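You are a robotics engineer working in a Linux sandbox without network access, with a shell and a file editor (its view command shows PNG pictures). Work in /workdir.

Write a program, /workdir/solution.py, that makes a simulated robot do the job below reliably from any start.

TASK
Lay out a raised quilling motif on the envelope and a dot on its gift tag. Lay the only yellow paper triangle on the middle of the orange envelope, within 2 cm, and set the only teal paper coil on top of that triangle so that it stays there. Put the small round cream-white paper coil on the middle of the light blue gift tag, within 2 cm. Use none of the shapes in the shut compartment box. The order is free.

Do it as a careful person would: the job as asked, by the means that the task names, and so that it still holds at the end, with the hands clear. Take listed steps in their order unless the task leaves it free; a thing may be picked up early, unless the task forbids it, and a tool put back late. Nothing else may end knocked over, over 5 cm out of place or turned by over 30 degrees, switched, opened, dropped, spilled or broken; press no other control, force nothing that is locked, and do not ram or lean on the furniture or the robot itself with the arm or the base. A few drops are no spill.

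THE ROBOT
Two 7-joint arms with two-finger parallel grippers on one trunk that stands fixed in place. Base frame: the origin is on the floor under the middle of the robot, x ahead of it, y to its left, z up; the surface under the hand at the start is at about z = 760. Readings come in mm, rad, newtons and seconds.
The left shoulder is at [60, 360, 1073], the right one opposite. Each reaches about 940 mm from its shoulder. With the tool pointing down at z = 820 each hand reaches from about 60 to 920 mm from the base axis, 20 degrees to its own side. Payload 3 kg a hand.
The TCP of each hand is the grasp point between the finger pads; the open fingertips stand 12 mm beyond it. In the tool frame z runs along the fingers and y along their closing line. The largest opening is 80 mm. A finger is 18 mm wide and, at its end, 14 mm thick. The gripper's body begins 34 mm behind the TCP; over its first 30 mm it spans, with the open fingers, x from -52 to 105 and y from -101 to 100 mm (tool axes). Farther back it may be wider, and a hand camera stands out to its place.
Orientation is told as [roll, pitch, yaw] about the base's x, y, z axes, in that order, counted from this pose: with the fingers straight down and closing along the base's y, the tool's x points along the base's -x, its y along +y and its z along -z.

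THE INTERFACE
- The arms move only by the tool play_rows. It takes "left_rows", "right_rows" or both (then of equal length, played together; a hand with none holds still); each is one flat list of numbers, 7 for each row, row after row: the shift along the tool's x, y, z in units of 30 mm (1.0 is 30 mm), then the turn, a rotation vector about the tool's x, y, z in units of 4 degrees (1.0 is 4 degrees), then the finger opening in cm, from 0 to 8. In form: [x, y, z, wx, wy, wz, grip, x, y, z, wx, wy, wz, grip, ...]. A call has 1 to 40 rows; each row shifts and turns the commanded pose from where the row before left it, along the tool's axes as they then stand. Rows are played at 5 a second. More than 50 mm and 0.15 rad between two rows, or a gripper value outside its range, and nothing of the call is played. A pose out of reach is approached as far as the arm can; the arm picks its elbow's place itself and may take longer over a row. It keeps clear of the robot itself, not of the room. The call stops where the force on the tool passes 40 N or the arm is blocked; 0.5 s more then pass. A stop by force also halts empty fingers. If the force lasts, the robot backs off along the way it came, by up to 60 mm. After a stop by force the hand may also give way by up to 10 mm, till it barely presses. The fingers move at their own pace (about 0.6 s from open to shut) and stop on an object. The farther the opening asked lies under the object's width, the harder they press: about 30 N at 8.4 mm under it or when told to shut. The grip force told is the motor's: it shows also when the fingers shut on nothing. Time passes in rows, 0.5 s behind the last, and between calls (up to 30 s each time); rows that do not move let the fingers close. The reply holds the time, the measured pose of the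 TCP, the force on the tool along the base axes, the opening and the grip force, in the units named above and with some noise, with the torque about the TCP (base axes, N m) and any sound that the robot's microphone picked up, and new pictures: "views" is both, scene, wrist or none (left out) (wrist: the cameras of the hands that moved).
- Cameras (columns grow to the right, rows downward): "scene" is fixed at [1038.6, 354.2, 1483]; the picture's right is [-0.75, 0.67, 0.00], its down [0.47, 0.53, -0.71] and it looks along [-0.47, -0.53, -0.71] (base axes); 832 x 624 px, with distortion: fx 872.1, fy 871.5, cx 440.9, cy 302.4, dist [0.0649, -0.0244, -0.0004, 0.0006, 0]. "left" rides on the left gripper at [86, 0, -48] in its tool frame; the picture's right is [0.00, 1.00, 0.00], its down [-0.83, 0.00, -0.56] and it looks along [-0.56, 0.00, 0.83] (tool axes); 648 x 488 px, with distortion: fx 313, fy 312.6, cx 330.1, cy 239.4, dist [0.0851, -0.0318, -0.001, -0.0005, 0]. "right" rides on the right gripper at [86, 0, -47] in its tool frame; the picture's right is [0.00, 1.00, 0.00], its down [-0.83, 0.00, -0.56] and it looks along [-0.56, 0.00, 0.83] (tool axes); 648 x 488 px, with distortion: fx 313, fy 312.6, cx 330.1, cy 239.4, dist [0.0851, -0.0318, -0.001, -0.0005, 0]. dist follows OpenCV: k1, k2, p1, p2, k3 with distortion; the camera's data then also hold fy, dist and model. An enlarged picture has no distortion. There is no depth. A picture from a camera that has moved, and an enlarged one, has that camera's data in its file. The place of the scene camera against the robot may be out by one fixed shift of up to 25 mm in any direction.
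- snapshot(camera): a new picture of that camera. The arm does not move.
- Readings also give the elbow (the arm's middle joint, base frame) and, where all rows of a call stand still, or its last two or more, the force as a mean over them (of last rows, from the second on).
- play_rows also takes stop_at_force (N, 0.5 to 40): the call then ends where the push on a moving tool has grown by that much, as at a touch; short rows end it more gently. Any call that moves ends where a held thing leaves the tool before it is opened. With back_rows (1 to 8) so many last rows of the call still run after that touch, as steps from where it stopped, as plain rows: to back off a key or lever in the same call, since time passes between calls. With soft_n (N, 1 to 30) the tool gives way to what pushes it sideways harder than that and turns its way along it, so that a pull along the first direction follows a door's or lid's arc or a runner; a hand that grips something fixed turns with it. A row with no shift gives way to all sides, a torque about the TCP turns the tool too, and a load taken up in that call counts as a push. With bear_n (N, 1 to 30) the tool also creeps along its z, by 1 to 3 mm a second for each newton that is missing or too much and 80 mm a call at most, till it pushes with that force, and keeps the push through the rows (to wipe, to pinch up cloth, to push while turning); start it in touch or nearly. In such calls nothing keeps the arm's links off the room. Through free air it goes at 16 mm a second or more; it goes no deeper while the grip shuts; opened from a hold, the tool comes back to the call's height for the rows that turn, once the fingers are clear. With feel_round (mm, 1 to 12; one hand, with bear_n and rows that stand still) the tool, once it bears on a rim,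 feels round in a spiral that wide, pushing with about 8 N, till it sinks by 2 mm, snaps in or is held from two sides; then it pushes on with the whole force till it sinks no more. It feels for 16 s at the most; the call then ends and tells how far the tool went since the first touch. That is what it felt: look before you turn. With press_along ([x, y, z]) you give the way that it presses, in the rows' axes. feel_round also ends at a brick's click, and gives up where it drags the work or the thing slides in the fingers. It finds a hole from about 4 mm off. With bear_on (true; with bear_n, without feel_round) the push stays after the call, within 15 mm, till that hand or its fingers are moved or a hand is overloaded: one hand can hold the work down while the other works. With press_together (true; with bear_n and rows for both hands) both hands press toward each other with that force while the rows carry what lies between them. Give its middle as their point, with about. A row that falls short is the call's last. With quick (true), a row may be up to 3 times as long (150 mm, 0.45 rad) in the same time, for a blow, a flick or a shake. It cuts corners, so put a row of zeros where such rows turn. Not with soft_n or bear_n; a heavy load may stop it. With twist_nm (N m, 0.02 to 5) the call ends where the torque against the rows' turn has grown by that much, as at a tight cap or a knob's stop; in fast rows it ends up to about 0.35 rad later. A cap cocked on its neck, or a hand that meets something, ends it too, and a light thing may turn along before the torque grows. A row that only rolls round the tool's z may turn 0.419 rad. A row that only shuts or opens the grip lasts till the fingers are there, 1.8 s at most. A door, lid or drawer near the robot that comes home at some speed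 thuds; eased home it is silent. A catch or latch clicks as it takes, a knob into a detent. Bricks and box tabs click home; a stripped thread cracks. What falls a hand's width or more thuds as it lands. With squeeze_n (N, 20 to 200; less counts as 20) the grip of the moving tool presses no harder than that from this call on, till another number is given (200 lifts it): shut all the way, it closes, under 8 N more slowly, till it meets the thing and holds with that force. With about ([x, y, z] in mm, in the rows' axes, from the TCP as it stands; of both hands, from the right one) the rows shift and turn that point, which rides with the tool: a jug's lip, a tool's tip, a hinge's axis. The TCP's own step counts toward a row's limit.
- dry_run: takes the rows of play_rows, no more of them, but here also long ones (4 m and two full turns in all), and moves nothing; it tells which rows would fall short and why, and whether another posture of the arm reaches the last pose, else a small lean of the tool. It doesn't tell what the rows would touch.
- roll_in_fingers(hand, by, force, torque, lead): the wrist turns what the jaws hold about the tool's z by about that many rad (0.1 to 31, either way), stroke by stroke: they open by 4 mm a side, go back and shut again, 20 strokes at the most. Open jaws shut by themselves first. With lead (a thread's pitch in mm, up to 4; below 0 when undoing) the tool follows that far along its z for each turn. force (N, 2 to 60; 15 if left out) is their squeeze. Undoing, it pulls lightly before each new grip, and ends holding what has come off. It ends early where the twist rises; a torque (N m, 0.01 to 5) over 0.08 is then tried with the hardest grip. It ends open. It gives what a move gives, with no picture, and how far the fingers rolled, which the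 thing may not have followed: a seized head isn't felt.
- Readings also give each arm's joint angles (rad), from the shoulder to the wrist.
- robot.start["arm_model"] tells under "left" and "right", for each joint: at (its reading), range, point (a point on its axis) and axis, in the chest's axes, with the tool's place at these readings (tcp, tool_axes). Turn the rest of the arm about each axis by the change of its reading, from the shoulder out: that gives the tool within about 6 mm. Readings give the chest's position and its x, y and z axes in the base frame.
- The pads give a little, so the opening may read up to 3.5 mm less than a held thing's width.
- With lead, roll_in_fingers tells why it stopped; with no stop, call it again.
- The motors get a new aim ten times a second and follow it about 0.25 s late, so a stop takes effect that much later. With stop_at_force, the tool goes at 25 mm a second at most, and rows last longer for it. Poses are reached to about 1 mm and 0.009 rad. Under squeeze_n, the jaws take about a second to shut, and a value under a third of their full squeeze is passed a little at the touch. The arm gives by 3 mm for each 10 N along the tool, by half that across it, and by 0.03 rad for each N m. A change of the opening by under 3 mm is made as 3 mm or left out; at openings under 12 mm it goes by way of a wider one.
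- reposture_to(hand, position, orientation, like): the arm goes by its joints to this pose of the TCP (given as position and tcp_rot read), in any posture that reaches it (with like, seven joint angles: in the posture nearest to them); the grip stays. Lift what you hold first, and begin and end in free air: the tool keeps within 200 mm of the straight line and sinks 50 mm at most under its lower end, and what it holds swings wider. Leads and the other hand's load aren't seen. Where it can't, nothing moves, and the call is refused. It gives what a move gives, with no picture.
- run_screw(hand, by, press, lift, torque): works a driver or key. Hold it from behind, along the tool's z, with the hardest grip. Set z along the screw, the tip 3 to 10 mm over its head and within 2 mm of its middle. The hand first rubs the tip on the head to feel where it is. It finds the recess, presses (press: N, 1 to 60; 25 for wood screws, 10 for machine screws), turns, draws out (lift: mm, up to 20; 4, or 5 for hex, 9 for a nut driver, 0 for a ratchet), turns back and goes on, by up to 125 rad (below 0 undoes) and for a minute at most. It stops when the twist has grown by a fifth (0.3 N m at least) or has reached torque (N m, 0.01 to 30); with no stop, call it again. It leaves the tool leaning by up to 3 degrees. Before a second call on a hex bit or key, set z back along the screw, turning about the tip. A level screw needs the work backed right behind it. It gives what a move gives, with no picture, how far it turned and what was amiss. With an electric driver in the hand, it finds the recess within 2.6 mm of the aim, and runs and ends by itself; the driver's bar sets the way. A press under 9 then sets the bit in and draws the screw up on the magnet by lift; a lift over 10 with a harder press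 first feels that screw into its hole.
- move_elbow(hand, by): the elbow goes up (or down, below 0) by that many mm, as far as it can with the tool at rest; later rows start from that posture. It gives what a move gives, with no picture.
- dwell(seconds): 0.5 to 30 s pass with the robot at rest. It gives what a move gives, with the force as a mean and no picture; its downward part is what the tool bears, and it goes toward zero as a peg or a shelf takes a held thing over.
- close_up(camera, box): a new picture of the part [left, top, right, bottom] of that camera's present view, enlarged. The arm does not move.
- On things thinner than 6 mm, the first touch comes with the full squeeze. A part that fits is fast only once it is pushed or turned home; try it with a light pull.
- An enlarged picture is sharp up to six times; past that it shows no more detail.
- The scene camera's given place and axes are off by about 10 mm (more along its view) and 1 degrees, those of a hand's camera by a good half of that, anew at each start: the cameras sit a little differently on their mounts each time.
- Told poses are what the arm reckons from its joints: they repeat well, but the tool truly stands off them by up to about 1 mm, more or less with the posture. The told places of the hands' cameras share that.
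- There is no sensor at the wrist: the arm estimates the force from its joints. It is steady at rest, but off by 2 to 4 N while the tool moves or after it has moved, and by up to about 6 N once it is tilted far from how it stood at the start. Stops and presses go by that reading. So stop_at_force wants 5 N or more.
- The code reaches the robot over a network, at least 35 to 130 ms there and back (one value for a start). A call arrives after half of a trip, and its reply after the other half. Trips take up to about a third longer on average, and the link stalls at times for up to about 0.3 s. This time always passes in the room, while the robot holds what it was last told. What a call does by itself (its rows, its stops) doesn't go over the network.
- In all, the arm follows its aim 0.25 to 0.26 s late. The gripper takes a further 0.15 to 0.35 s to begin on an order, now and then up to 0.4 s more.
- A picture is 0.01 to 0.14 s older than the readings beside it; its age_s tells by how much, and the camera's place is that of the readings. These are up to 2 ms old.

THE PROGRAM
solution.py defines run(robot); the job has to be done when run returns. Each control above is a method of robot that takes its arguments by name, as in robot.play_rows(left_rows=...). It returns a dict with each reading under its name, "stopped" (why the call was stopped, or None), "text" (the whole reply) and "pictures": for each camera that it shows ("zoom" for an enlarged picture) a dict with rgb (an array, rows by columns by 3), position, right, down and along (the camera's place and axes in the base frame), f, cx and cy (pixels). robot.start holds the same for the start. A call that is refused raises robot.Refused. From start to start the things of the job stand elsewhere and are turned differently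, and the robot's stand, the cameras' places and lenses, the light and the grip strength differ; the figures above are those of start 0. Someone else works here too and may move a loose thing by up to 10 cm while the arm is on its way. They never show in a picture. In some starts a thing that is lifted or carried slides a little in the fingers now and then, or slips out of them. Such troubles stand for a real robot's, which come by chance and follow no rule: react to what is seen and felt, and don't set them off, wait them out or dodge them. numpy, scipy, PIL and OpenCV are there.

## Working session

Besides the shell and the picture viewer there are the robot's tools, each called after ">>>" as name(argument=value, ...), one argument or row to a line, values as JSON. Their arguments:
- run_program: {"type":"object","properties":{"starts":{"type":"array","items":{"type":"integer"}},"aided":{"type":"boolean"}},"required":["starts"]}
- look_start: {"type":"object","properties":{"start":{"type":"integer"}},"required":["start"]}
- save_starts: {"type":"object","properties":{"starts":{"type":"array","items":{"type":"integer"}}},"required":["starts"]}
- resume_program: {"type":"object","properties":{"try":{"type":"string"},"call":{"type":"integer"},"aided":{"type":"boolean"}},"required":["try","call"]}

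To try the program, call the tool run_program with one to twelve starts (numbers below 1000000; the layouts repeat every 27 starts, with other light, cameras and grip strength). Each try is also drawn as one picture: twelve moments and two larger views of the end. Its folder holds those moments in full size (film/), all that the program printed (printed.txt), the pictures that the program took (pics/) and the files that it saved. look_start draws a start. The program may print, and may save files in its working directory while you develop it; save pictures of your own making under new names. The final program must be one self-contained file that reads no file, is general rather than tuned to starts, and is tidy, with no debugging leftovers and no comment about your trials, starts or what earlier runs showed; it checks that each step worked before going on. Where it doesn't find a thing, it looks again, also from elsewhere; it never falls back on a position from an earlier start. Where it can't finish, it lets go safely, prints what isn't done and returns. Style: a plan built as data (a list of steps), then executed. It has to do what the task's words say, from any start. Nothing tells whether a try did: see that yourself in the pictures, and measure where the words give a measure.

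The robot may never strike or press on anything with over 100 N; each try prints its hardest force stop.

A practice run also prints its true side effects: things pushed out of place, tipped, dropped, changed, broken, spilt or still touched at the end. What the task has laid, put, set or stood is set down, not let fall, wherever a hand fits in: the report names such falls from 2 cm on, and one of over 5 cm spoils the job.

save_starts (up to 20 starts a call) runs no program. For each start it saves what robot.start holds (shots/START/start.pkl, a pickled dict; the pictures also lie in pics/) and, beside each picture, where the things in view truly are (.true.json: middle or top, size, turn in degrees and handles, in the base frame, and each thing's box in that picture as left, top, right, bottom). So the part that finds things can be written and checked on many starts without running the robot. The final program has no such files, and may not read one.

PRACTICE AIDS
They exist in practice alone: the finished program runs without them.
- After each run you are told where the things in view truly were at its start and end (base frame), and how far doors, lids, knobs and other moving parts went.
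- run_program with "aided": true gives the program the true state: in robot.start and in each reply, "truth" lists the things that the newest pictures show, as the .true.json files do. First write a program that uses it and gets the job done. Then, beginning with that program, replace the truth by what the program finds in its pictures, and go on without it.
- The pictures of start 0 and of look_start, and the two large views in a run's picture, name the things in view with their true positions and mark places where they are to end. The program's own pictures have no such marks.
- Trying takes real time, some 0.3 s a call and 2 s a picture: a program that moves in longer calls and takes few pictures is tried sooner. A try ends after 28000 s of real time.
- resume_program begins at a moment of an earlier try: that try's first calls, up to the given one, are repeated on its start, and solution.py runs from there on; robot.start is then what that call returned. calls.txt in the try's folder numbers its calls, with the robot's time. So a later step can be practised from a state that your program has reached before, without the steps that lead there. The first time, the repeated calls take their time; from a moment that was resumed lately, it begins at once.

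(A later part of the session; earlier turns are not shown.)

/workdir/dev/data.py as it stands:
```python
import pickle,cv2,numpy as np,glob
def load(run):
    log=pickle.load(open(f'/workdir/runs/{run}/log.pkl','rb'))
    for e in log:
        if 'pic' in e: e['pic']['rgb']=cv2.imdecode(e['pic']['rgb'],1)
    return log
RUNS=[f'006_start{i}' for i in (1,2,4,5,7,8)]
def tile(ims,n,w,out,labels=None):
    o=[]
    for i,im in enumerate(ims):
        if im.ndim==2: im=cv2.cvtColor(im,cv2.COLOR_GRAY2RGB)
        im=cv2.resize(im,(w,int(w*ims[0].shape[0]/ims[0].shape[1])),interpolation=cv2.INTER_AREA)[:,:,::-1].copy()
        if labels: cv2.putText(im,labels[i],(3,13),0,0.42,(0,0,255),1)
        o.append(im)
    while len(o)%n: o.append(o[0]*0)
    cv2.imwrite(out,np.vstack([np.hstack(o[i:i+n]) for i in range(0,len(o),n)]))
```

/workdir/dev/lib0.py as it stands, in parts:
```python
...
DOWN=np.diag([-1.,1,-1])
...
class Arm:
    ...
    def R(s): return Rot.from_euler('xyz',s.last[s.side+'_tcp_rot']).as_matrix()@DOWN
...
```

View /workdir/dev/t1.png

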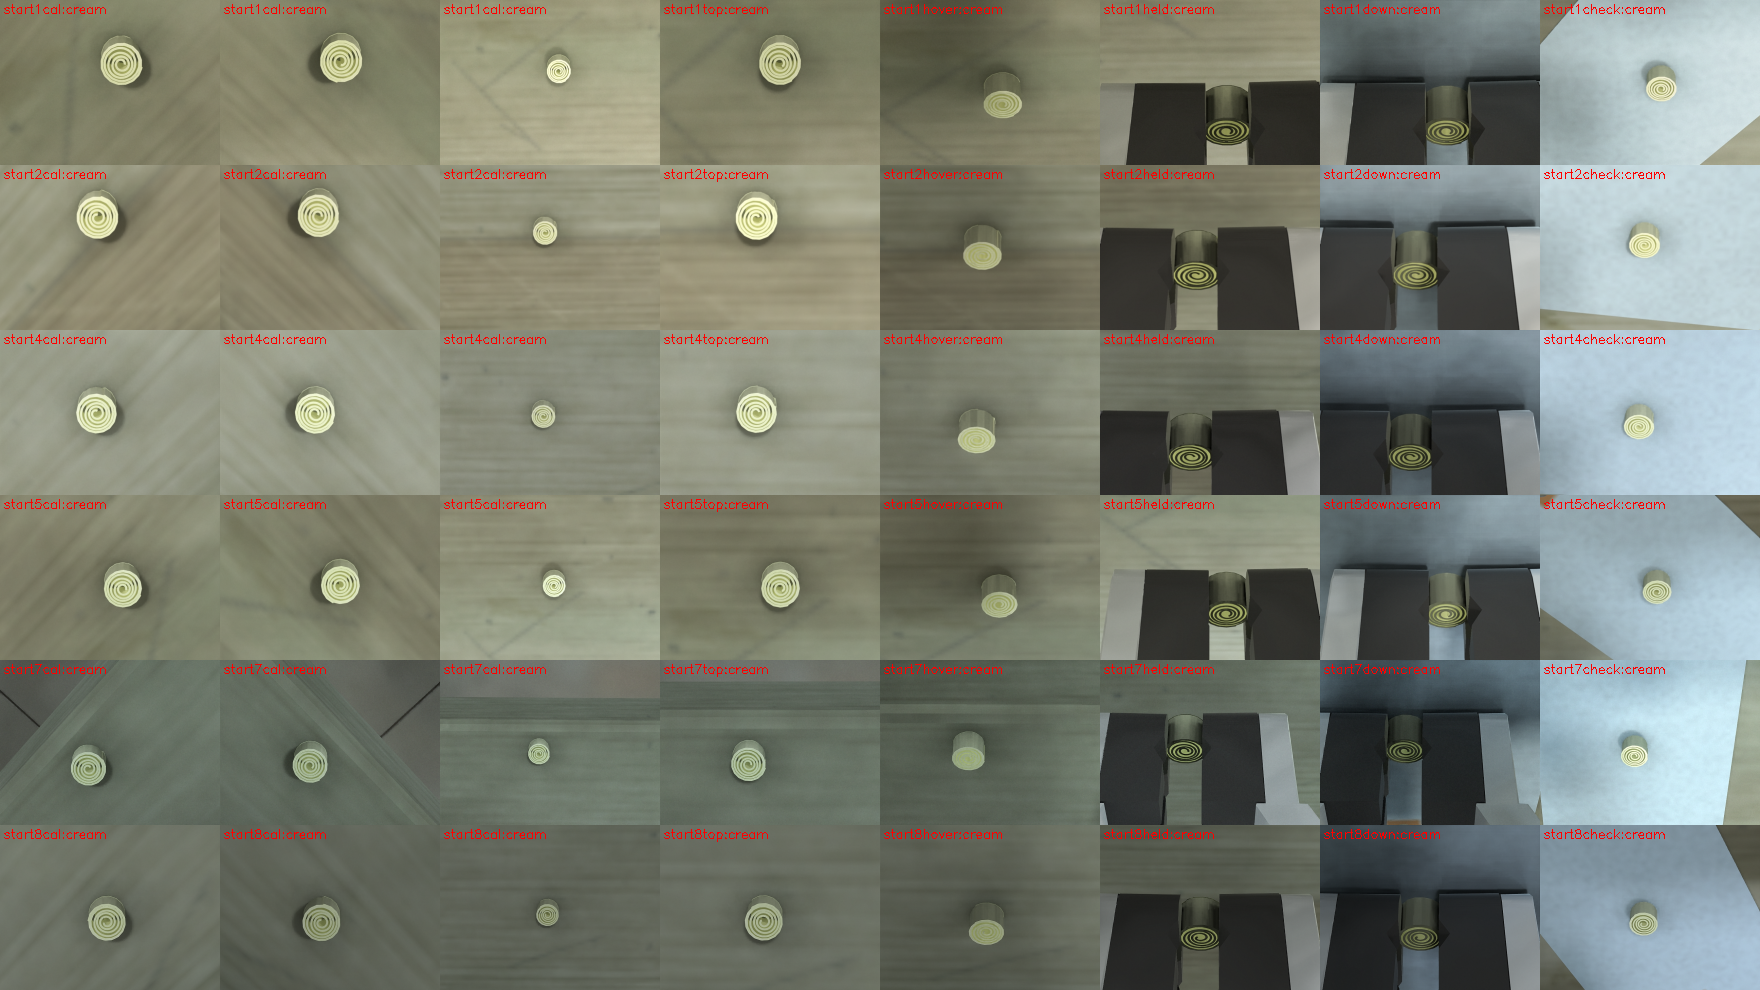

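View /workdir/dev/t2.png

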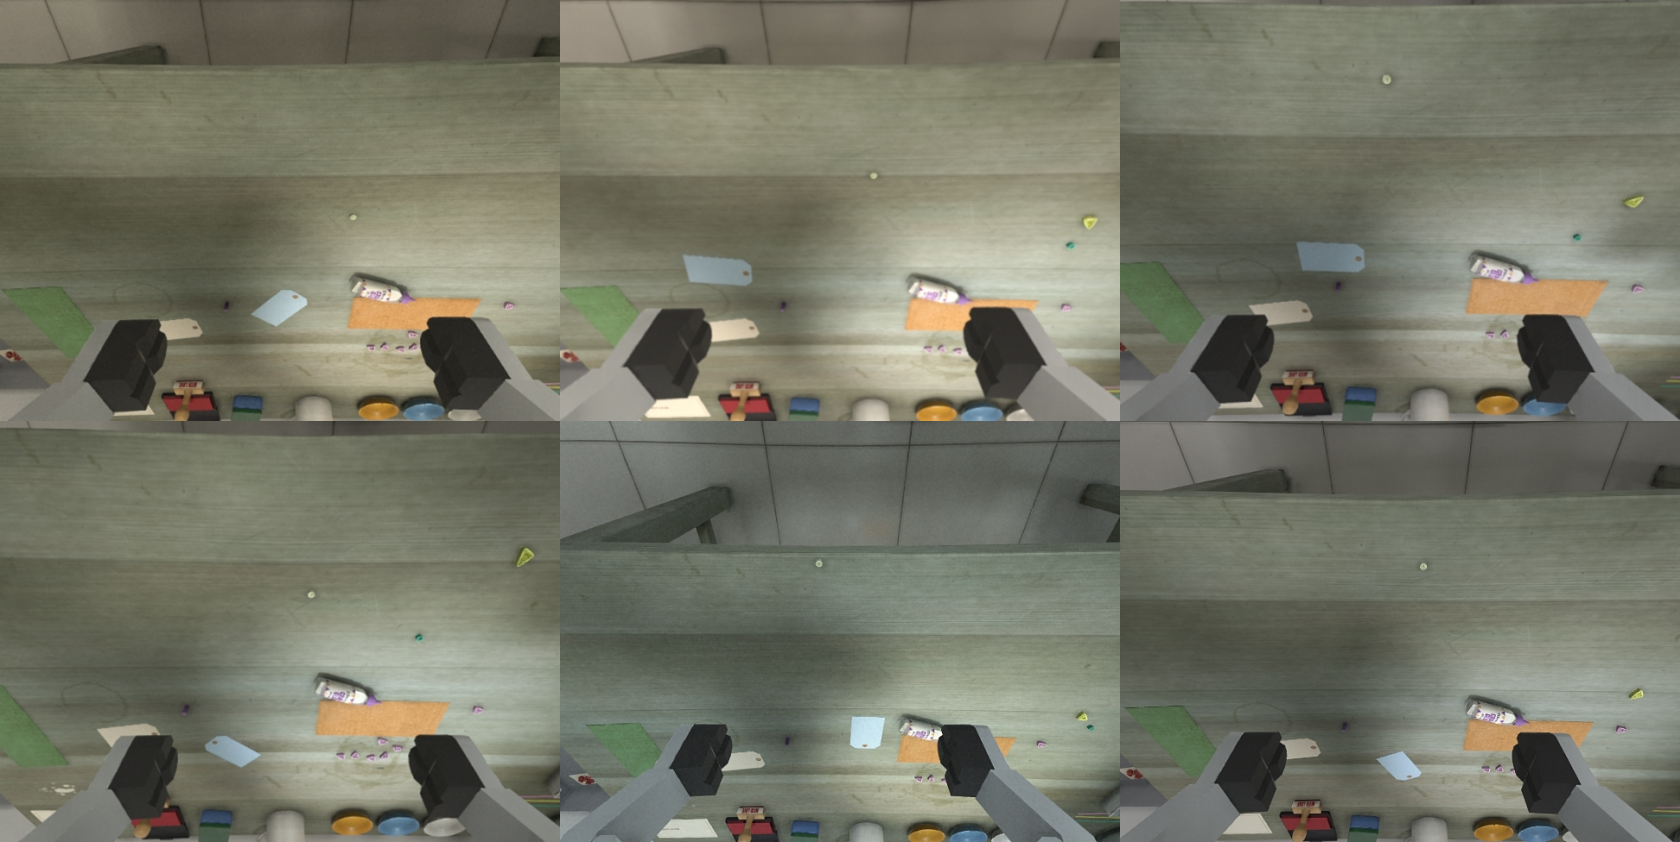

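```bash
cd /workdir/dev; cat > stats.py <<'E'
import pickle,json,numpy as np,cv2
from lib0 import *
from data import *
np.set_printoptions(precision=2,suppress=True,linewidth=170)
M=[]
for i in range(40):
    s=pickle.load(open(f'../shots/{i}/start.pkl','rb'))
    for h in ('left','right'):
        p=s['pictures'][h]; R=Rot.from_euler('xyz',s[h+'_tcp_rot']).as_matrix()@DOWN
        M.append([*(R.T@(p['position']-s[h+'_position'])),*(R.T@p['along']),p['f'],p['cx'],p['cy'],p['rgb'].shape[1],p['rgb'].shape[0],p['dist'][0]])
M=np.array(M); print(M.min(0));print(np.median(M,0));print(M.max(0))
# colours in log ratio against the picture's median
def chroma(c):
    l=np.log(np.maximum(c,1.)); return np.array([l.mean(),l[0]-l[1],l[1]-l[2]])
out={n:[] for n in ['tri','env','teal','cream','tag','ref']}
for i in range(40):
    s=pickle.load(open(f'../shots/{i}/start.pkl','rb'))
    for h in ('left','right'):
        im=s['pictures'][h]['rgb'].astype(float); ref=np.median(im[:330].reshape(-1,3),0); out['ref'].append(chroma(ref))
        T=json.load(open(f'../shots/{i}/pics/000_{h}.true.json'))['things'][:5]
        for n,t in zip(out,T):
            if 'box' not in t: continue
            l,tp,r,b=t['box']; u,v=(l+r)//2,(tp+b)//2
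            if not(5<u<642 and 5<v<310): continue
            c=im[v-1:v+2,u-1:u+2].reshape(-1,3).mean(0); out[n].append(chroma(c)-chroma(ref))
for n,v in out.items():
    v=np.array(v); print(n,len(v),np.percentile(v,[0,5,50,95,100],axis=0).T.round(2).tolist())
E
python3 stats.py
```

```text
[ 82.5   -0.73 -47.9   -0.56  -0.     0.83 313.   330.1  239.4  648.   488.     0.09]
[ 85.8    0.1  -47.21  -0.56  -0.     0.83 313.   330.1  239.4  648.   488.     0.09]
[ 86.8    1.1  -42.2   -0.56   0.     0.83 313.   330.1  239.4  648.   488.     0.09]
tri 28 [[-0.15, -0.14, 0.06, 0.29, 0.37], [-0.06, -0.05, -0.03, -0.01, -0.0], [0.34, 0.39, 0.48, 0.65, 0.75]]
env 64 [[0.03, 0.09, 0.24, 0.38, 0.49], [0.14, 0.27, 0.29, 0.33, 0.35], [0.21, 0.23, 0.28, 0.34, 0.36]]
teal 39 [[-0.82, -0.66, -0.28, -0.01, 0.04], [-0.86, -0.8, -0.69, -0.6, -0.58], [-0.04, -0.03, 0.01, 0.04, 0.05]]
cream 28 [[0.15, 0.17, 0.39, 0.53, 0.54], [-0.04, -0.03, -0.02, 0.0, 0.02], [-0.08, 0.01, 0.06, 0.09, 0.13]]
tag 39 [[0.0, 0.27, 0.49, 0.67, 0.75], [-0.12, -0.12, -0.1, -0.06, 0.1], [-0.26, -0.25, -0.22, -0.17, -0.05]]
ref 80 [[4.38, 4.53, 4.71, 5.0, 5.09], [-0.12, -0.08, -0.02, 0.03, 0.19], [0.07, 0.1, 0.16, 0.22, 0.28]]
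```

```bash
cd /workdir/dev; python3 -c "
from data import *
ims=[];lab=[]
for r in RUNS:
    log=load(r); seen=set()
    for want in ('top:tri','check:tri','down:tri','top:teal','held:teal','carry:teal','down:teal','check:teal'):
        e=[e for e in log if e['label']==want][-1]
        ims.append(e['pic']['rgb']);lab.append(r[4:]+e['label'])
tile(ims,8,220,'t1.png',lab)
log=load(RUNS[0])
for e in log:
    if 'dist' in e['pic'] and e['side']=='left':
        c=np.log(e['pic']['rgb'][440:480].astype(float)+1); g=e['pic']['rgb'][478:486]
        if e['width']>70: print(e['label'],e['pic']['rgb'][455:470,60:90].reshape(-1,3).mean(0).round(), np.median(e['pic']['rgb'].reshape(-1,3),0))
"
```

```text
Traceback (most recent call last):
  File "<string>", line 7, in <module>
    e=[e for e in log if e['label']==want][-1]
      ~~~~~~~~~~~~~~~~~~~~~~~~~~~~~~~~~~~~^^^^
IndexError: list index out of range
```

View /workdir/dev/t1.png

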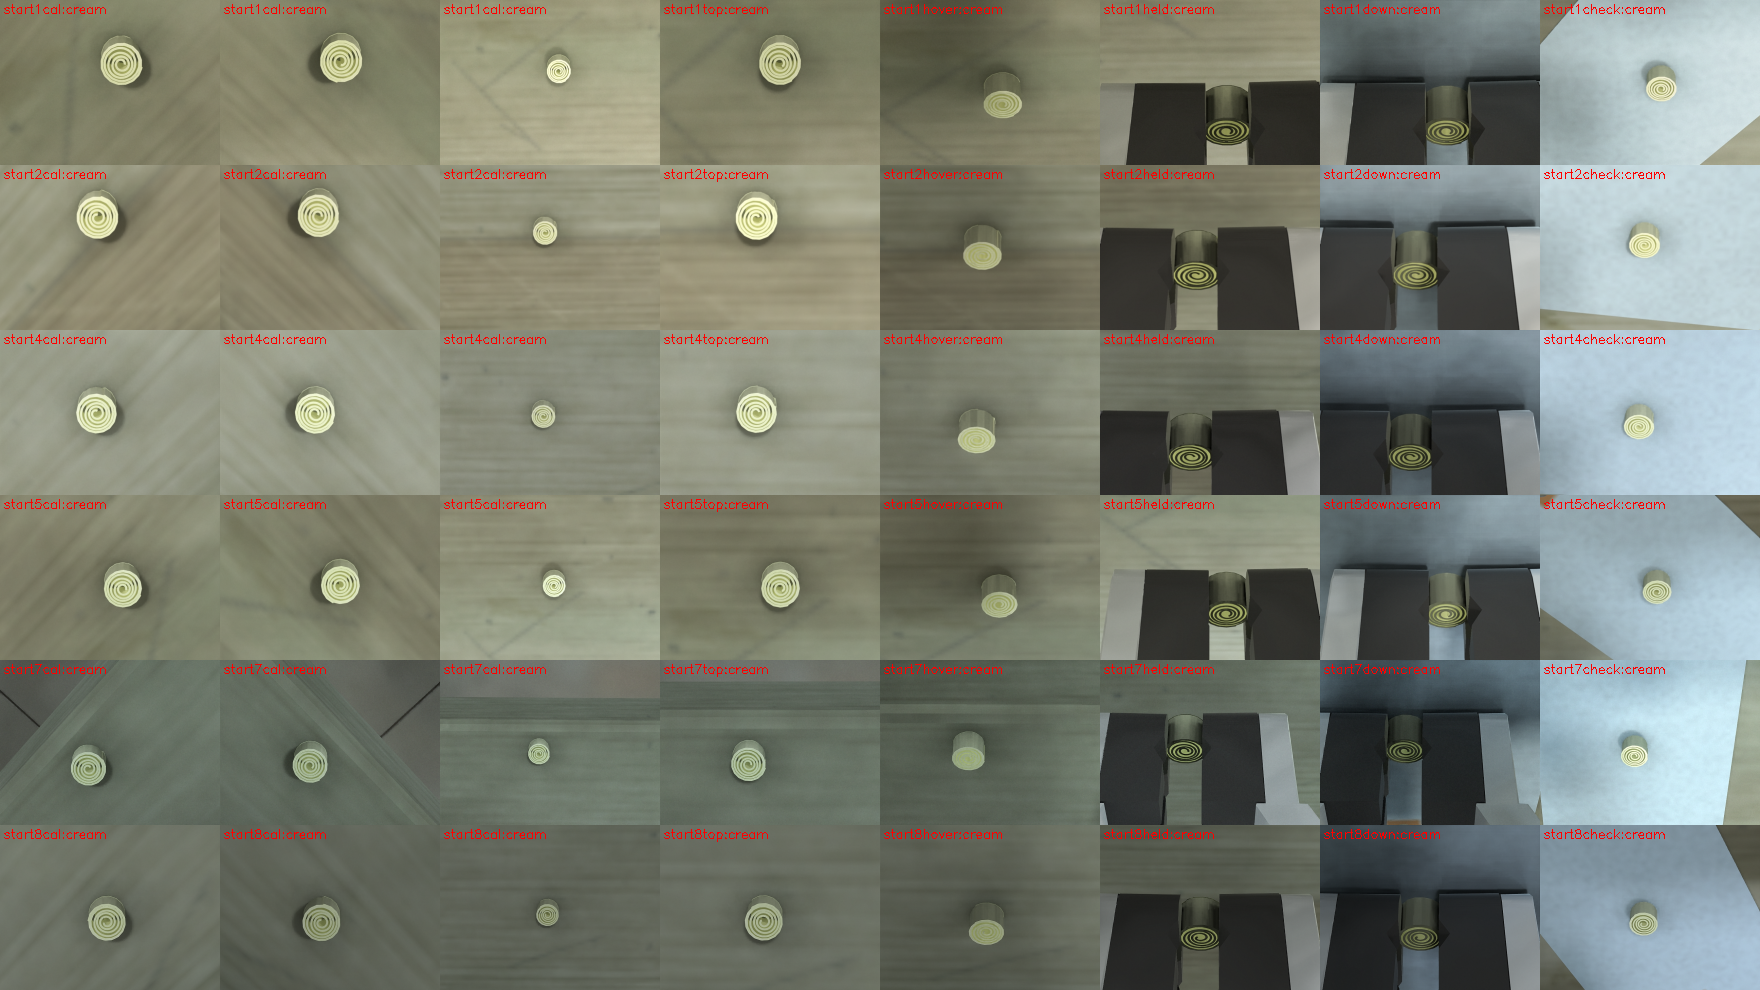

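```bash
cd /workdir/dev; python3 -c "
from data import *
ims=[];lab=[]
for r in RUNS:
    log=load(r); seen=set()
    for want in ('top:tri','check:tri','top:teal','held:teal','carry:teal','down:teal','check:teal'):
        e=([e for e in log if e['label']==want] or [log[0]])[-1]
        ims.append(e['pic']['rgb']);lab.append(r[4:]+e['label'])
tile(ims,7,220,'t1.png',lab)
log=load(RUNS[0])
for e in log:
    if 'dist' in e['pic'] and e['side']=='left':
        if e['width']>70: print(e['label'],e['pic']['rgb'][455:470,60:90].reshape(-1,3).mean(0).round(), np.median(e['pic']['rgb'].reshape(-1,3),0))
"
```

```text
survey [136. 141. 135.] [ 98. 103.  85.]
survey2 [164. 171. 164.] [128. 133. 111.]
sheet:env [148. 155. 147.] [126. 131. 111.]
```

View /workdir/dev/t1.png

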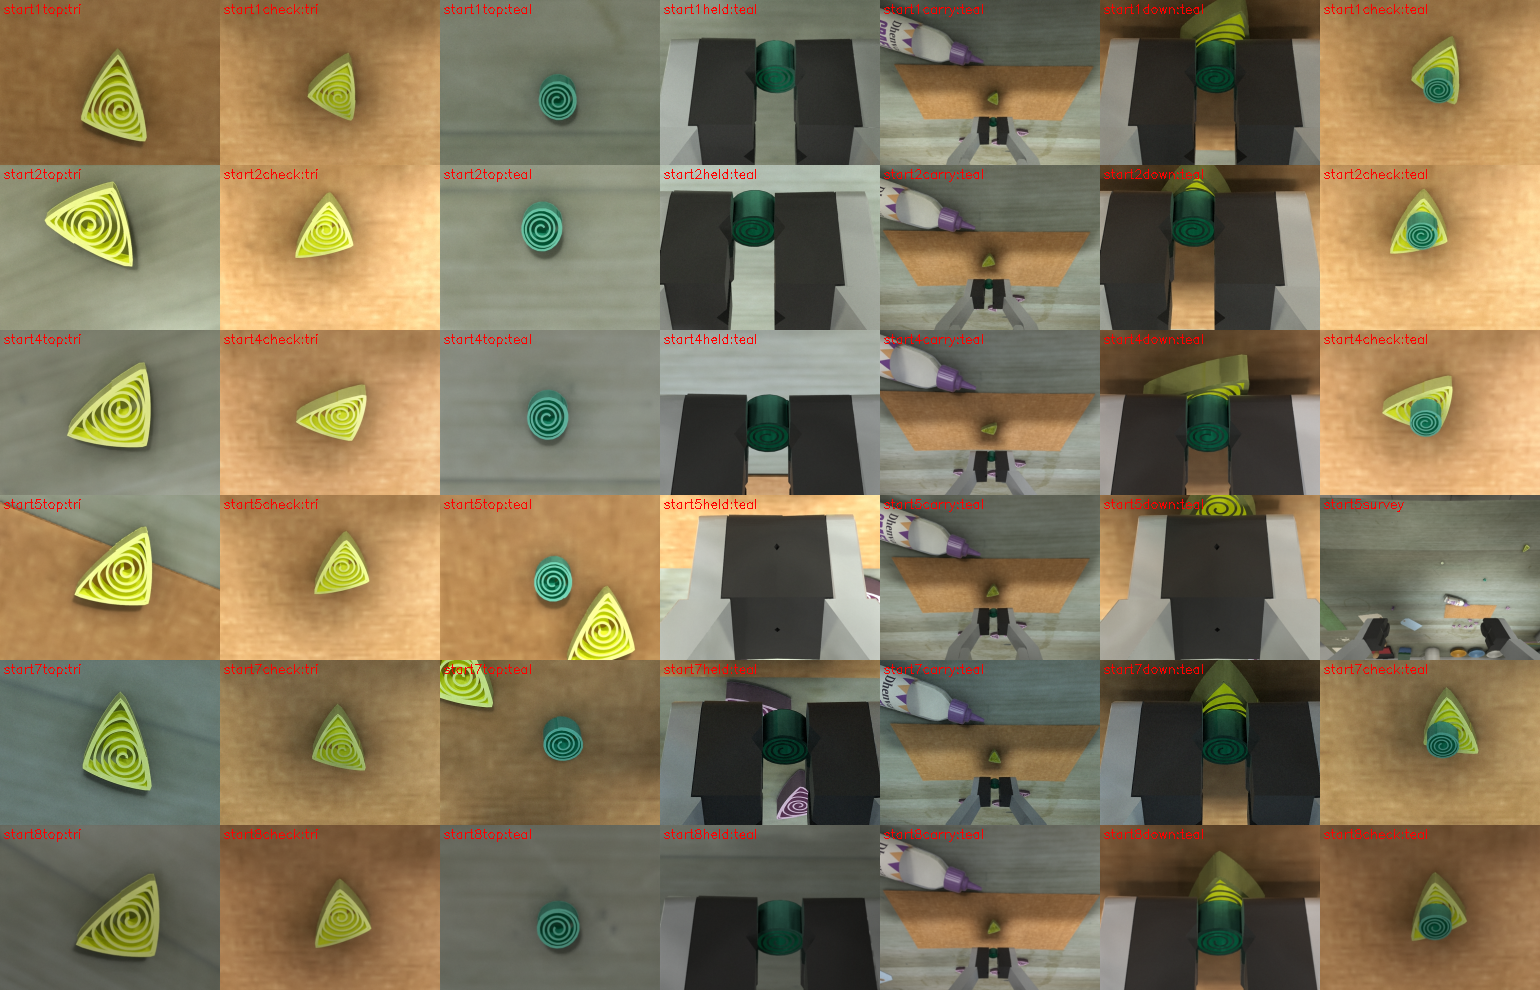

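```bash
cd /workdir; ls; ls dev runs; cat dev/lib0.py; cat dev/data.py
```

```text
dev
pics
runs
shots
solution.py
start0
dev:
data.py
e1.py
e2.py
e3.py
e4.py
e5.py
e6.py
lib0.py
m1.png
m2.png
m3.png
mont.py
stats.py
summ.py
summ2.py
t1.png
t2.png
tile.py

runs:
003_start0
004_start0
005_start0
006_start1
006_start2
006_start4
006_start5
006_start7
006_start8
007_start5
008_start1
008_start10
008_start11
008_start12
008_start13
008_start5
008_start7
008_start9
import numpy as np, cv2, pickle
from scipy.spatial.transform import Rotation as Rot
DOWN=np.diag([-1.,1,-1])
def rot(yaw=0,pitch=0,roll=0): return Rot.from_euler('xyz',[roll,pitch,yaw]).as_matrix()@DOWN
class Arm:
    def __init__(s,robot,side):
        s.r=robot; s.side=side; s.last=robot.start; s.grip=80.; s.cp,s.cR=s.p,s.R
    @property
    def p(s): return np.array(s.last[s.side+'_position'],float)
    @property
    def R(s): return Rot.from_euler('xyz',s.last[s.side+'_tcp_rot']).as_matrix()@DOWN
    def play(s,rows,**k):
        k.setdefault('views','none')
        s.last=s.r.play_rows(**{s.side+'_rows':[float(v) for r in rows for v in r]},**k); return s.last
    def move(s,p=None,R=None,grip=None,step=30,hold=1,**k):
        p=s.cp if p is None else np.array(p,float); R=s.cR if R is None else R
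        if grip is not None: s.grip=grip
        p0,R0=s.cp,s.cR
        w=Rot.from_matrix(R0.T@R).as_rotvec()
        n=int(max(np.linalg.norm(p-p0)/step,np.linalg.norm(w)/0.1))+1
        rows=[]
        for i in range(n):
            Ri=R0@Rot.from_rotvec(w*i/n).as_matrix()
            rows.append([*(Ri.T@(p-p0)/n/30),*(np.degrees(w/n)/4),s.grip/10])
        rows+=[[0]*6+[s.grip/10]]*hold
        o=s.play(rows,**k)
        s.cp,s.cR=(s.p,s.R) if o['stopped'] else (p,R)
        print(s.side,'move',p.round(1),'err',(s.p-p).round(2),np.round(Rot.from_matrix(s.R@R.T).as_rotvec(),4),'F',o[s.side+'_ft_force'],'w',o[s.side+'_gripper_width'],o[s.side+'_gripper_force'],o['stopped'],'t',o['t'])
        return o
def proj(pic,P):
    d=np.atleast_2d(P)-pic['position']; z=d@pic['along']; x=d@pic['right']/z; y=d@pic['down']/z
    k=pic.get('dist'); 
    if k is not None:
        r2=x*x+y*y; g=1+k[0]*r2+k[1]*r2*r2
        x,y=x*g+2*k[2]*x*y+k[3]*(r2+2*x*x), y*g+k[2]*(r2+2*y*y)+2*k[3]*x*y
    return np.c_[pic['cx']+pic['f']*x,pic['cy']+pic.get('fy',pic['f'])*y]
import pickle,cv2,numpy as np,glob
def load(run):
    log=pickle.load(open(f'/workdir/runs/{run}/log.pkl','rb'))
    for e in log:
        if 'pic' in e: e['pic']['rgb']=cv2.imdecode(e['pic']['rgb'],1)
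    return log
RUNS=[f'006_start{i}' for i in (1,2,4,5,7,8)]
def tile(ims,n,w,out,labels=None):
    o=[]
    for i,im in enumerate(ims):
        if im.ndim==2: im=cv2.cvtColor(im,cv2.COLOR_GRAY2RGB)
        im=cv2.resize(im,(w,int(w*ims[0].shape[0]/ims[0].shape[1])),interpolation=cv2.INTER_AREA)[:,:,::-1].copy()
        if labels: cv2.putText(im,labels[i],(3,13),0,0.42,(0,0,255),1)
        o.append(im)
    while len(o)%n: o.append(o[0]*0)
    cv2.imwrite(out,np.vstack([np.hstack(o[i:i+n]) for i in range(0,len(o),n)]))
```

```bash
cd /workdir; cat dev/e4.py; echo ------; cat dev/e6.py; nproc; free -g
```

```text
SH={'left':np.array([60,360.]),'right':np.array([60,-360.])}
def run(robot):
    log=[]; state={'T':robot.start['truth'][:5]}
    L=Arm(robot,'left'); R=Arm(robot,'right')
    names=['tri','env','teal','cream','tag']
    def note(o):
        T=o.get('truth')
        if T:
            for n,a,b in zip(names,state['T'],T):
                if np.linalg.norm(np.array(a['centre'])-b['centre'])>1.5 or abs(a['tilt']-b['tilt'])>3 or abs(a['yaw']-b['yaw'])>5:
                    print('      *',n,a['centre'],a['yaw'],'->',b['centre'],b['yaw'],'tilt',b['tilt'])
            state['T']=T[:5]
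    def P(n): return np.array(state['T'][names.index(n)]['centre'])
    def keep(a,o,key,label):
        pic=dict(o['pictures'][key]); pic['rgb']=cv2.imencode('.png',pic['rgb'])[1]
        note(o); log.append(dict(label=label,side=a.side,p=a.p,R=a.R,pic=pic,truth=state['T'],width=a.last[a.side+'_gripper_width']))
    def mv(a,p=None,yaw=None,label=None,**k):
        o=a.move(p,None if yaw is None else rot(yaw),views='wrist' if label else 'none',**k); note(o)
        e=a.p-a.cp; a.cp=a.cp+e*(1 if np.linalg.norm(e)>1.3 else .5)
        if label: keep(a,o,a.side,label)
        return o
    def zoom(a,X,label,half=60):
        pic=dict(robot.start['pictures'][a.side]); p0=np.array(robot.start[a.side+'_position']); R0=Rot.from_euler('xyz',robot.start[a.side+'_tcp_rot']).as_matrix()@DOWN
        D=a.R@R0.T
        pic['position']=a.p+D@(pic['position']-p0)
        for k in ('right','down','along'): pic[k]=D@pic[k]
        u,v=proj(pic,X)[0]; u=np.clip(u,half,648-half); v=np.clip(v,half*.75,488-half*.75)
        keep(a,robot.close_up(camera=a.side,box=[int(u-half),int(v-half*.75),int(u+half),int(v+half*.75)]),'zoom',label)
    def view(a,n,yaw,ahead,z,label):
        X=P(n); mv(a,[X[0]+ahead*np.cos(yaw),X[1]+ahead*np.sin(yaw),z],yaw); zoom(a,P(n),label+':'+n)
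    def centroid():
        t=state['T'][0]; y=np.radians(t['yaw']); return np.array(t['centre'])-2*np.array([np.cos(y),np.sin(y),0]),y
    def transfer(a,n,dest):
        for attempt in range(3):
            if n=='tri':
                c,y=centroid(); opts=[(y+np.radians(-17+d)+np.pi)%np.pi-np.pi/2 for d in (0,112,-112)]; yaw=min(opts,key=abs)
            else: yaw=0
            view(a,n,yaw,50,830,'top')
            view(a,n,yaw,0,805,'hover')
            c=centroid()[0] if n=='tri' else P(n)
            mv(a,[c[0],c[1],790],yaw,grip=32 if n=='tri' else 22)
            mv(a,[c[0],c[1],775],step=8)
            mv(a,[c[0],c[1],769],step=.5,stop_at_force=5); z0=a.p[2]; a.cp=a.p
            mv(a,a.p+[0,0,1.1])
            mv(a,grip=0,squeeze_n=20,hold=3); 
            mv(a,[c[0],c[1],807],step=10); zoom(a,a.p+[0,0,-10],'held:'+n)
            if a.last[a.side+'_gripper_width']<3: continue
            g=dest()
            o=mv(a,[g[0],g[1],807],step=20,label='carry:'+n)
            if a.last[a.side+'_gripper_width']<3 or o['stopped']: continue
            g=dest()
            mv(a,[g[0],g[1],g[2]+17],step=10)
            mv(a,[g[0],g[1],g[2]+9],step=.5,stop_at_force=5); zoom(a,a.p+[0,0,-10],'down:'+n)
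            w=a.last[a.side+'_gripper_width']
            mv(a,grip=w+12,hold=3)
            mv(a,[g[0],g[1],807],step=10)
            if w<3: continue
            view(a,n,0,0,840,'check')
            return
    def envgoal():
        g=P('env'); d=g[:2]-SH['left']; r=np.linalg.norm(d); g[:2]=SH['left']+d*min(1,794/r); g[2]=761; return g
    mv(R,[370,-200,1000],0,'survey'); mv(L,[370,200,1000],0,'survey')
    mv(R,[620,-220,1000],0,'survey2'); mv(R,[450,-450,1000]); mv(L,[620,200,1000],0,'survey2')
    for yaw,ah,z in ((-.8,50,830),(.8,50,830),(0,20,900)): view(L,'tri',yaw,ah,z,'cal')
    e=P('env'); mv(L,[e[0]-72,e[1],950],0,'sheet:env')
    transfer(L,'tri',envgoal)
    transfer(L,'teal',lambda:centroid()[0]+[0,0,2])
    mv(L,[e[0]-72,e[1],950],0,'sheet:env')
    mv(L,[450,450,1000])
    for yaw,ah,z in ((-.8,50,830),(.8,50,830),(0,20,900)): view(R,'cream',yaw,ah,z,'cal')
    e=P('tag'); mv(R,[e[0]-55,e[1],920],0,'sheet:tag')
    transfer(R,'cream',lambda:P('tag'))
    mv(R,[e[0]-55,e[1],920],0,'sheet:tag')
    pickle.dump(log,open('log.pkl','wb'))
------
SH={'left':np.array([60,360.]),'right':np.array([60,-360.])}
def run(robot):
    L=Arm(robot,'left'); R=Arm(robot,'right'); names=['tri','env','teal','cream','tag']; st={'T':robot.start['truth']}
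    def T(n): return st['T'][names.index(n)]
    def P(n): return np.array(T(n)['centre'])
    def mv(a,p=None,yaw=None,**k):
        o=a.move(p,None if yaw is None else rot(yaw),**k); st['T']=o['truth']
        e=a.p-a.cp; a.cp=a.cp+e*(1 if np.linalg.norm(e)>1.3 else .5); return o
    def centroid():
        y=np.radians(T('tri')['yaw']); return P('tri')-2*np.array([np.cos(y),np.sin(y),0]),y
    def transfer(a,n,dest):
        for attempt in range(4):
            for k in range(2):
                if n=='tri':
                    c,y=centroid(); yaw=min([(y+np.radians(-17)+np.pi)%np.pi-np.pi/2],key=abs)
                else: yaw=0; c=P(n)
                mv(a,[c[0],c[1],815],yaw,grip=32 if n=='tri' else 20)
            mv(a,[c[0],c[1],778],step=10)
            mv(a,[c[0],c[1],769],step=.5,stop_at_force=5); mv(a,a.p+[0,0,1.1]); z0=a.p[2]
            w0={'tri':16.,'teal':8,'cream':7}[n]
            mv(a,grip=w0-3,squeeze_n=20,hold=3); w=a.last[a.side+'_gripper_width']; f=a.last[a.side+'_gripper_force']
            g=dest(); H=z0+HEIGHT
            for p,s in (([c[0],c[1],H],8),([g[0],g[1],H],SPEED),([g[0],g[1],g[2]+17],8)):
                o=mv(a,p,step=s)
                if o['stopped']: break
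            if not o['stopped']: o=mv(a,[g[0],g[1],g[2]+9],step=.5,stop_at_force=5)
            if 'left the tool' in str(o['stopped']) or a.last[a.side+'_gripper_width']<w-1.2:
                mv(a,hold=4)
                print('SLIP',n,'w',w,f,a.last[a.side+'_gripper_width'],'hand',a.p.round(),'obj',P(n),'dist',np.linalg.norm(a.p[:2]-P(n)[:2]).round(),'tilt',T(n)['tilt'])
                mv(a,[a.p[0],a.p[1],815]); continue
            print('ok',n,w,f,'rel',(P(n)-a.p).round(),T(n)['tilt'])
            mv(a,grip=w+12,hold=3); mv(a,[g[0],g[1],815],step=10)
            return
    def envgoal():
        g=P('env'); d=g[:2]-SH['left']; r=np.linalg.norm(d); g[:2]=SH['left']+d*min(1,794/r); g[2]=761; return g
    mv(L,[450,450,1000])
    transfer(R,'cream',lambda:P('tag'))
    mv(R,[450,-450,1000])
    transfer(L,'teal',lambda:envgoal()+[0,40,0])
    transfer(L,'tri',envgoal)
2
               total        used        free      shared  buff/cache   available
Mem:               3           0           3           0           0           3
Swap:              0           0           0
```

```bash
cd /workdir/dev; cat > v1.py <<'E'
from data import *
ims=[];labs=[]
for r in RUNS:
    for e in load(r):
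        if e['label'] in('survey',): ims.append(e['pic']['rgb']); labs.append(r[4:]+e['side'])
tile(ims,4,486,'t1.png',labs)
log=load(RUNS[0]); print([ (e['label'],e['side']) for e in log]); print({k:(v if k!='rgb' else v.shape) for k,v in log[0]['pic'].items()}); print(log[0]['truth'])
print({k:(v if k!='rgb' else v.shape) for k,v in log[5]['pic'].items()})
E
python3 v1.py
```

```text
[('survey', 'right'), ('survey', 'left'), ('survey2', 'right'), ('survey2', 'left'), ('cal:tri', 'left'), ('cal:tri', 'left'), ('cal:tri', 'left'), ('sheet:env', 'left'), ('top:tri', 'left'), ('hover:tri', 'left'), ('held:tri', 'left'), ('carry:tri', 'left'), ('top:tri', 'left'), ('hover:tri', 'left'), ('held:tri', 'left'), ('carry:tri', 'left'), ('top:tri', 'left'), ('hover:tri', 'left'), ('held:tri', 'left'), ('carry:tri', 'left'), ('down:tri', 'left'), ('check:tri', 'left'), ('top:teal', 'left'), ('hover:teal', 'left'), ('held:teal', 'left'), ('carry:teal', 'left'), ('down:teal', 'left'), ('check:teal', 'left'), ('sheet:env', 'left'), ('cal:cream', 'right'), ('cal:cream', 'right'), ('cal:cream', 'right'), ('sheet:tag', 'right'), ('top:cream', 'right'), ('hover:cream', 'right'), ('held:cream', 'right'), ('carry:cream', 'right'), ('down:cream', 'right'), ('check:cream', 'right'), ('sheet:tag', 'right')]
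{'position': array([ 283.1, -200.3, 1047.8]), 'right': array([6.0e-04, 1.0e+00, 1.6e-03]), 'down': array([ 0.8265, -0.0014,  0.5629]), 'along': array([ 0.5629,  0.001 , -0.8265]), 'f': 313.0, 'cx': 330.1, 'cy': 239.4, 'fy': 312.6, 'dist': array([ 0.0851, -0.0318, -0.001 , -0.0005,  0.    ]), 'model': 'radial', 'age_s': 0.033, 'rgb': (488, 648, 3)}
[{'name': 'quilled triangle', 'centre': [507.0, 171.0, 762.0], 'size': [18.0, 15.0, 5.0], 'yaw': 145.0, 'tilt': 0, 'foot_top_z': [760.0, 765.0]}, {'name': 'gift envelope', 'centre': [700.0, 0.0, 760.0], 'size': [195.0, 86.0, 1.0], 'yaw': -91.0, 'tilt': 0, 'foot_top_z': [760.0, 761.0]}, {'name': 'quilled coil', 'centre': [580.0, 192.0, 762.0], 'size': [8.0, 8.0, 5.0], 'yaw': -59.0, 'tilt': 0, 'foot_top_z': [760.0, 765.0]}, {'name': 'quilled coil', 'centre': [495.0, -119.0, 762.0], 'size': [7.0, 7.0, 5.0], 'yaw': 112.0, 'tilt': 0, 'foot_top_z': [760.0, 765.0]}, {'name': 'gift tag', 'centre': [684.0, -214.0, 760.0], 'size': [90.0, 55.0, 0.0], 'yaw': -41.0, 'tilt': 0, 'foot_top_z': [760.0, 760.0]}]
{'position': array([481.9, 145.2, 877.1]), 'right': array([-0.7193,  0.6947, -0.0026]), 'down': array([0.5719, 0.5942, 0.5656]), 'along': array([ 0.3945,  0.4053, -0.8247]), 'f': 1699.2, 'cx': 318.9, 'cy': 760.5, 'age_s': 0.04, 'rgb': (488, 648, 3)}
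```

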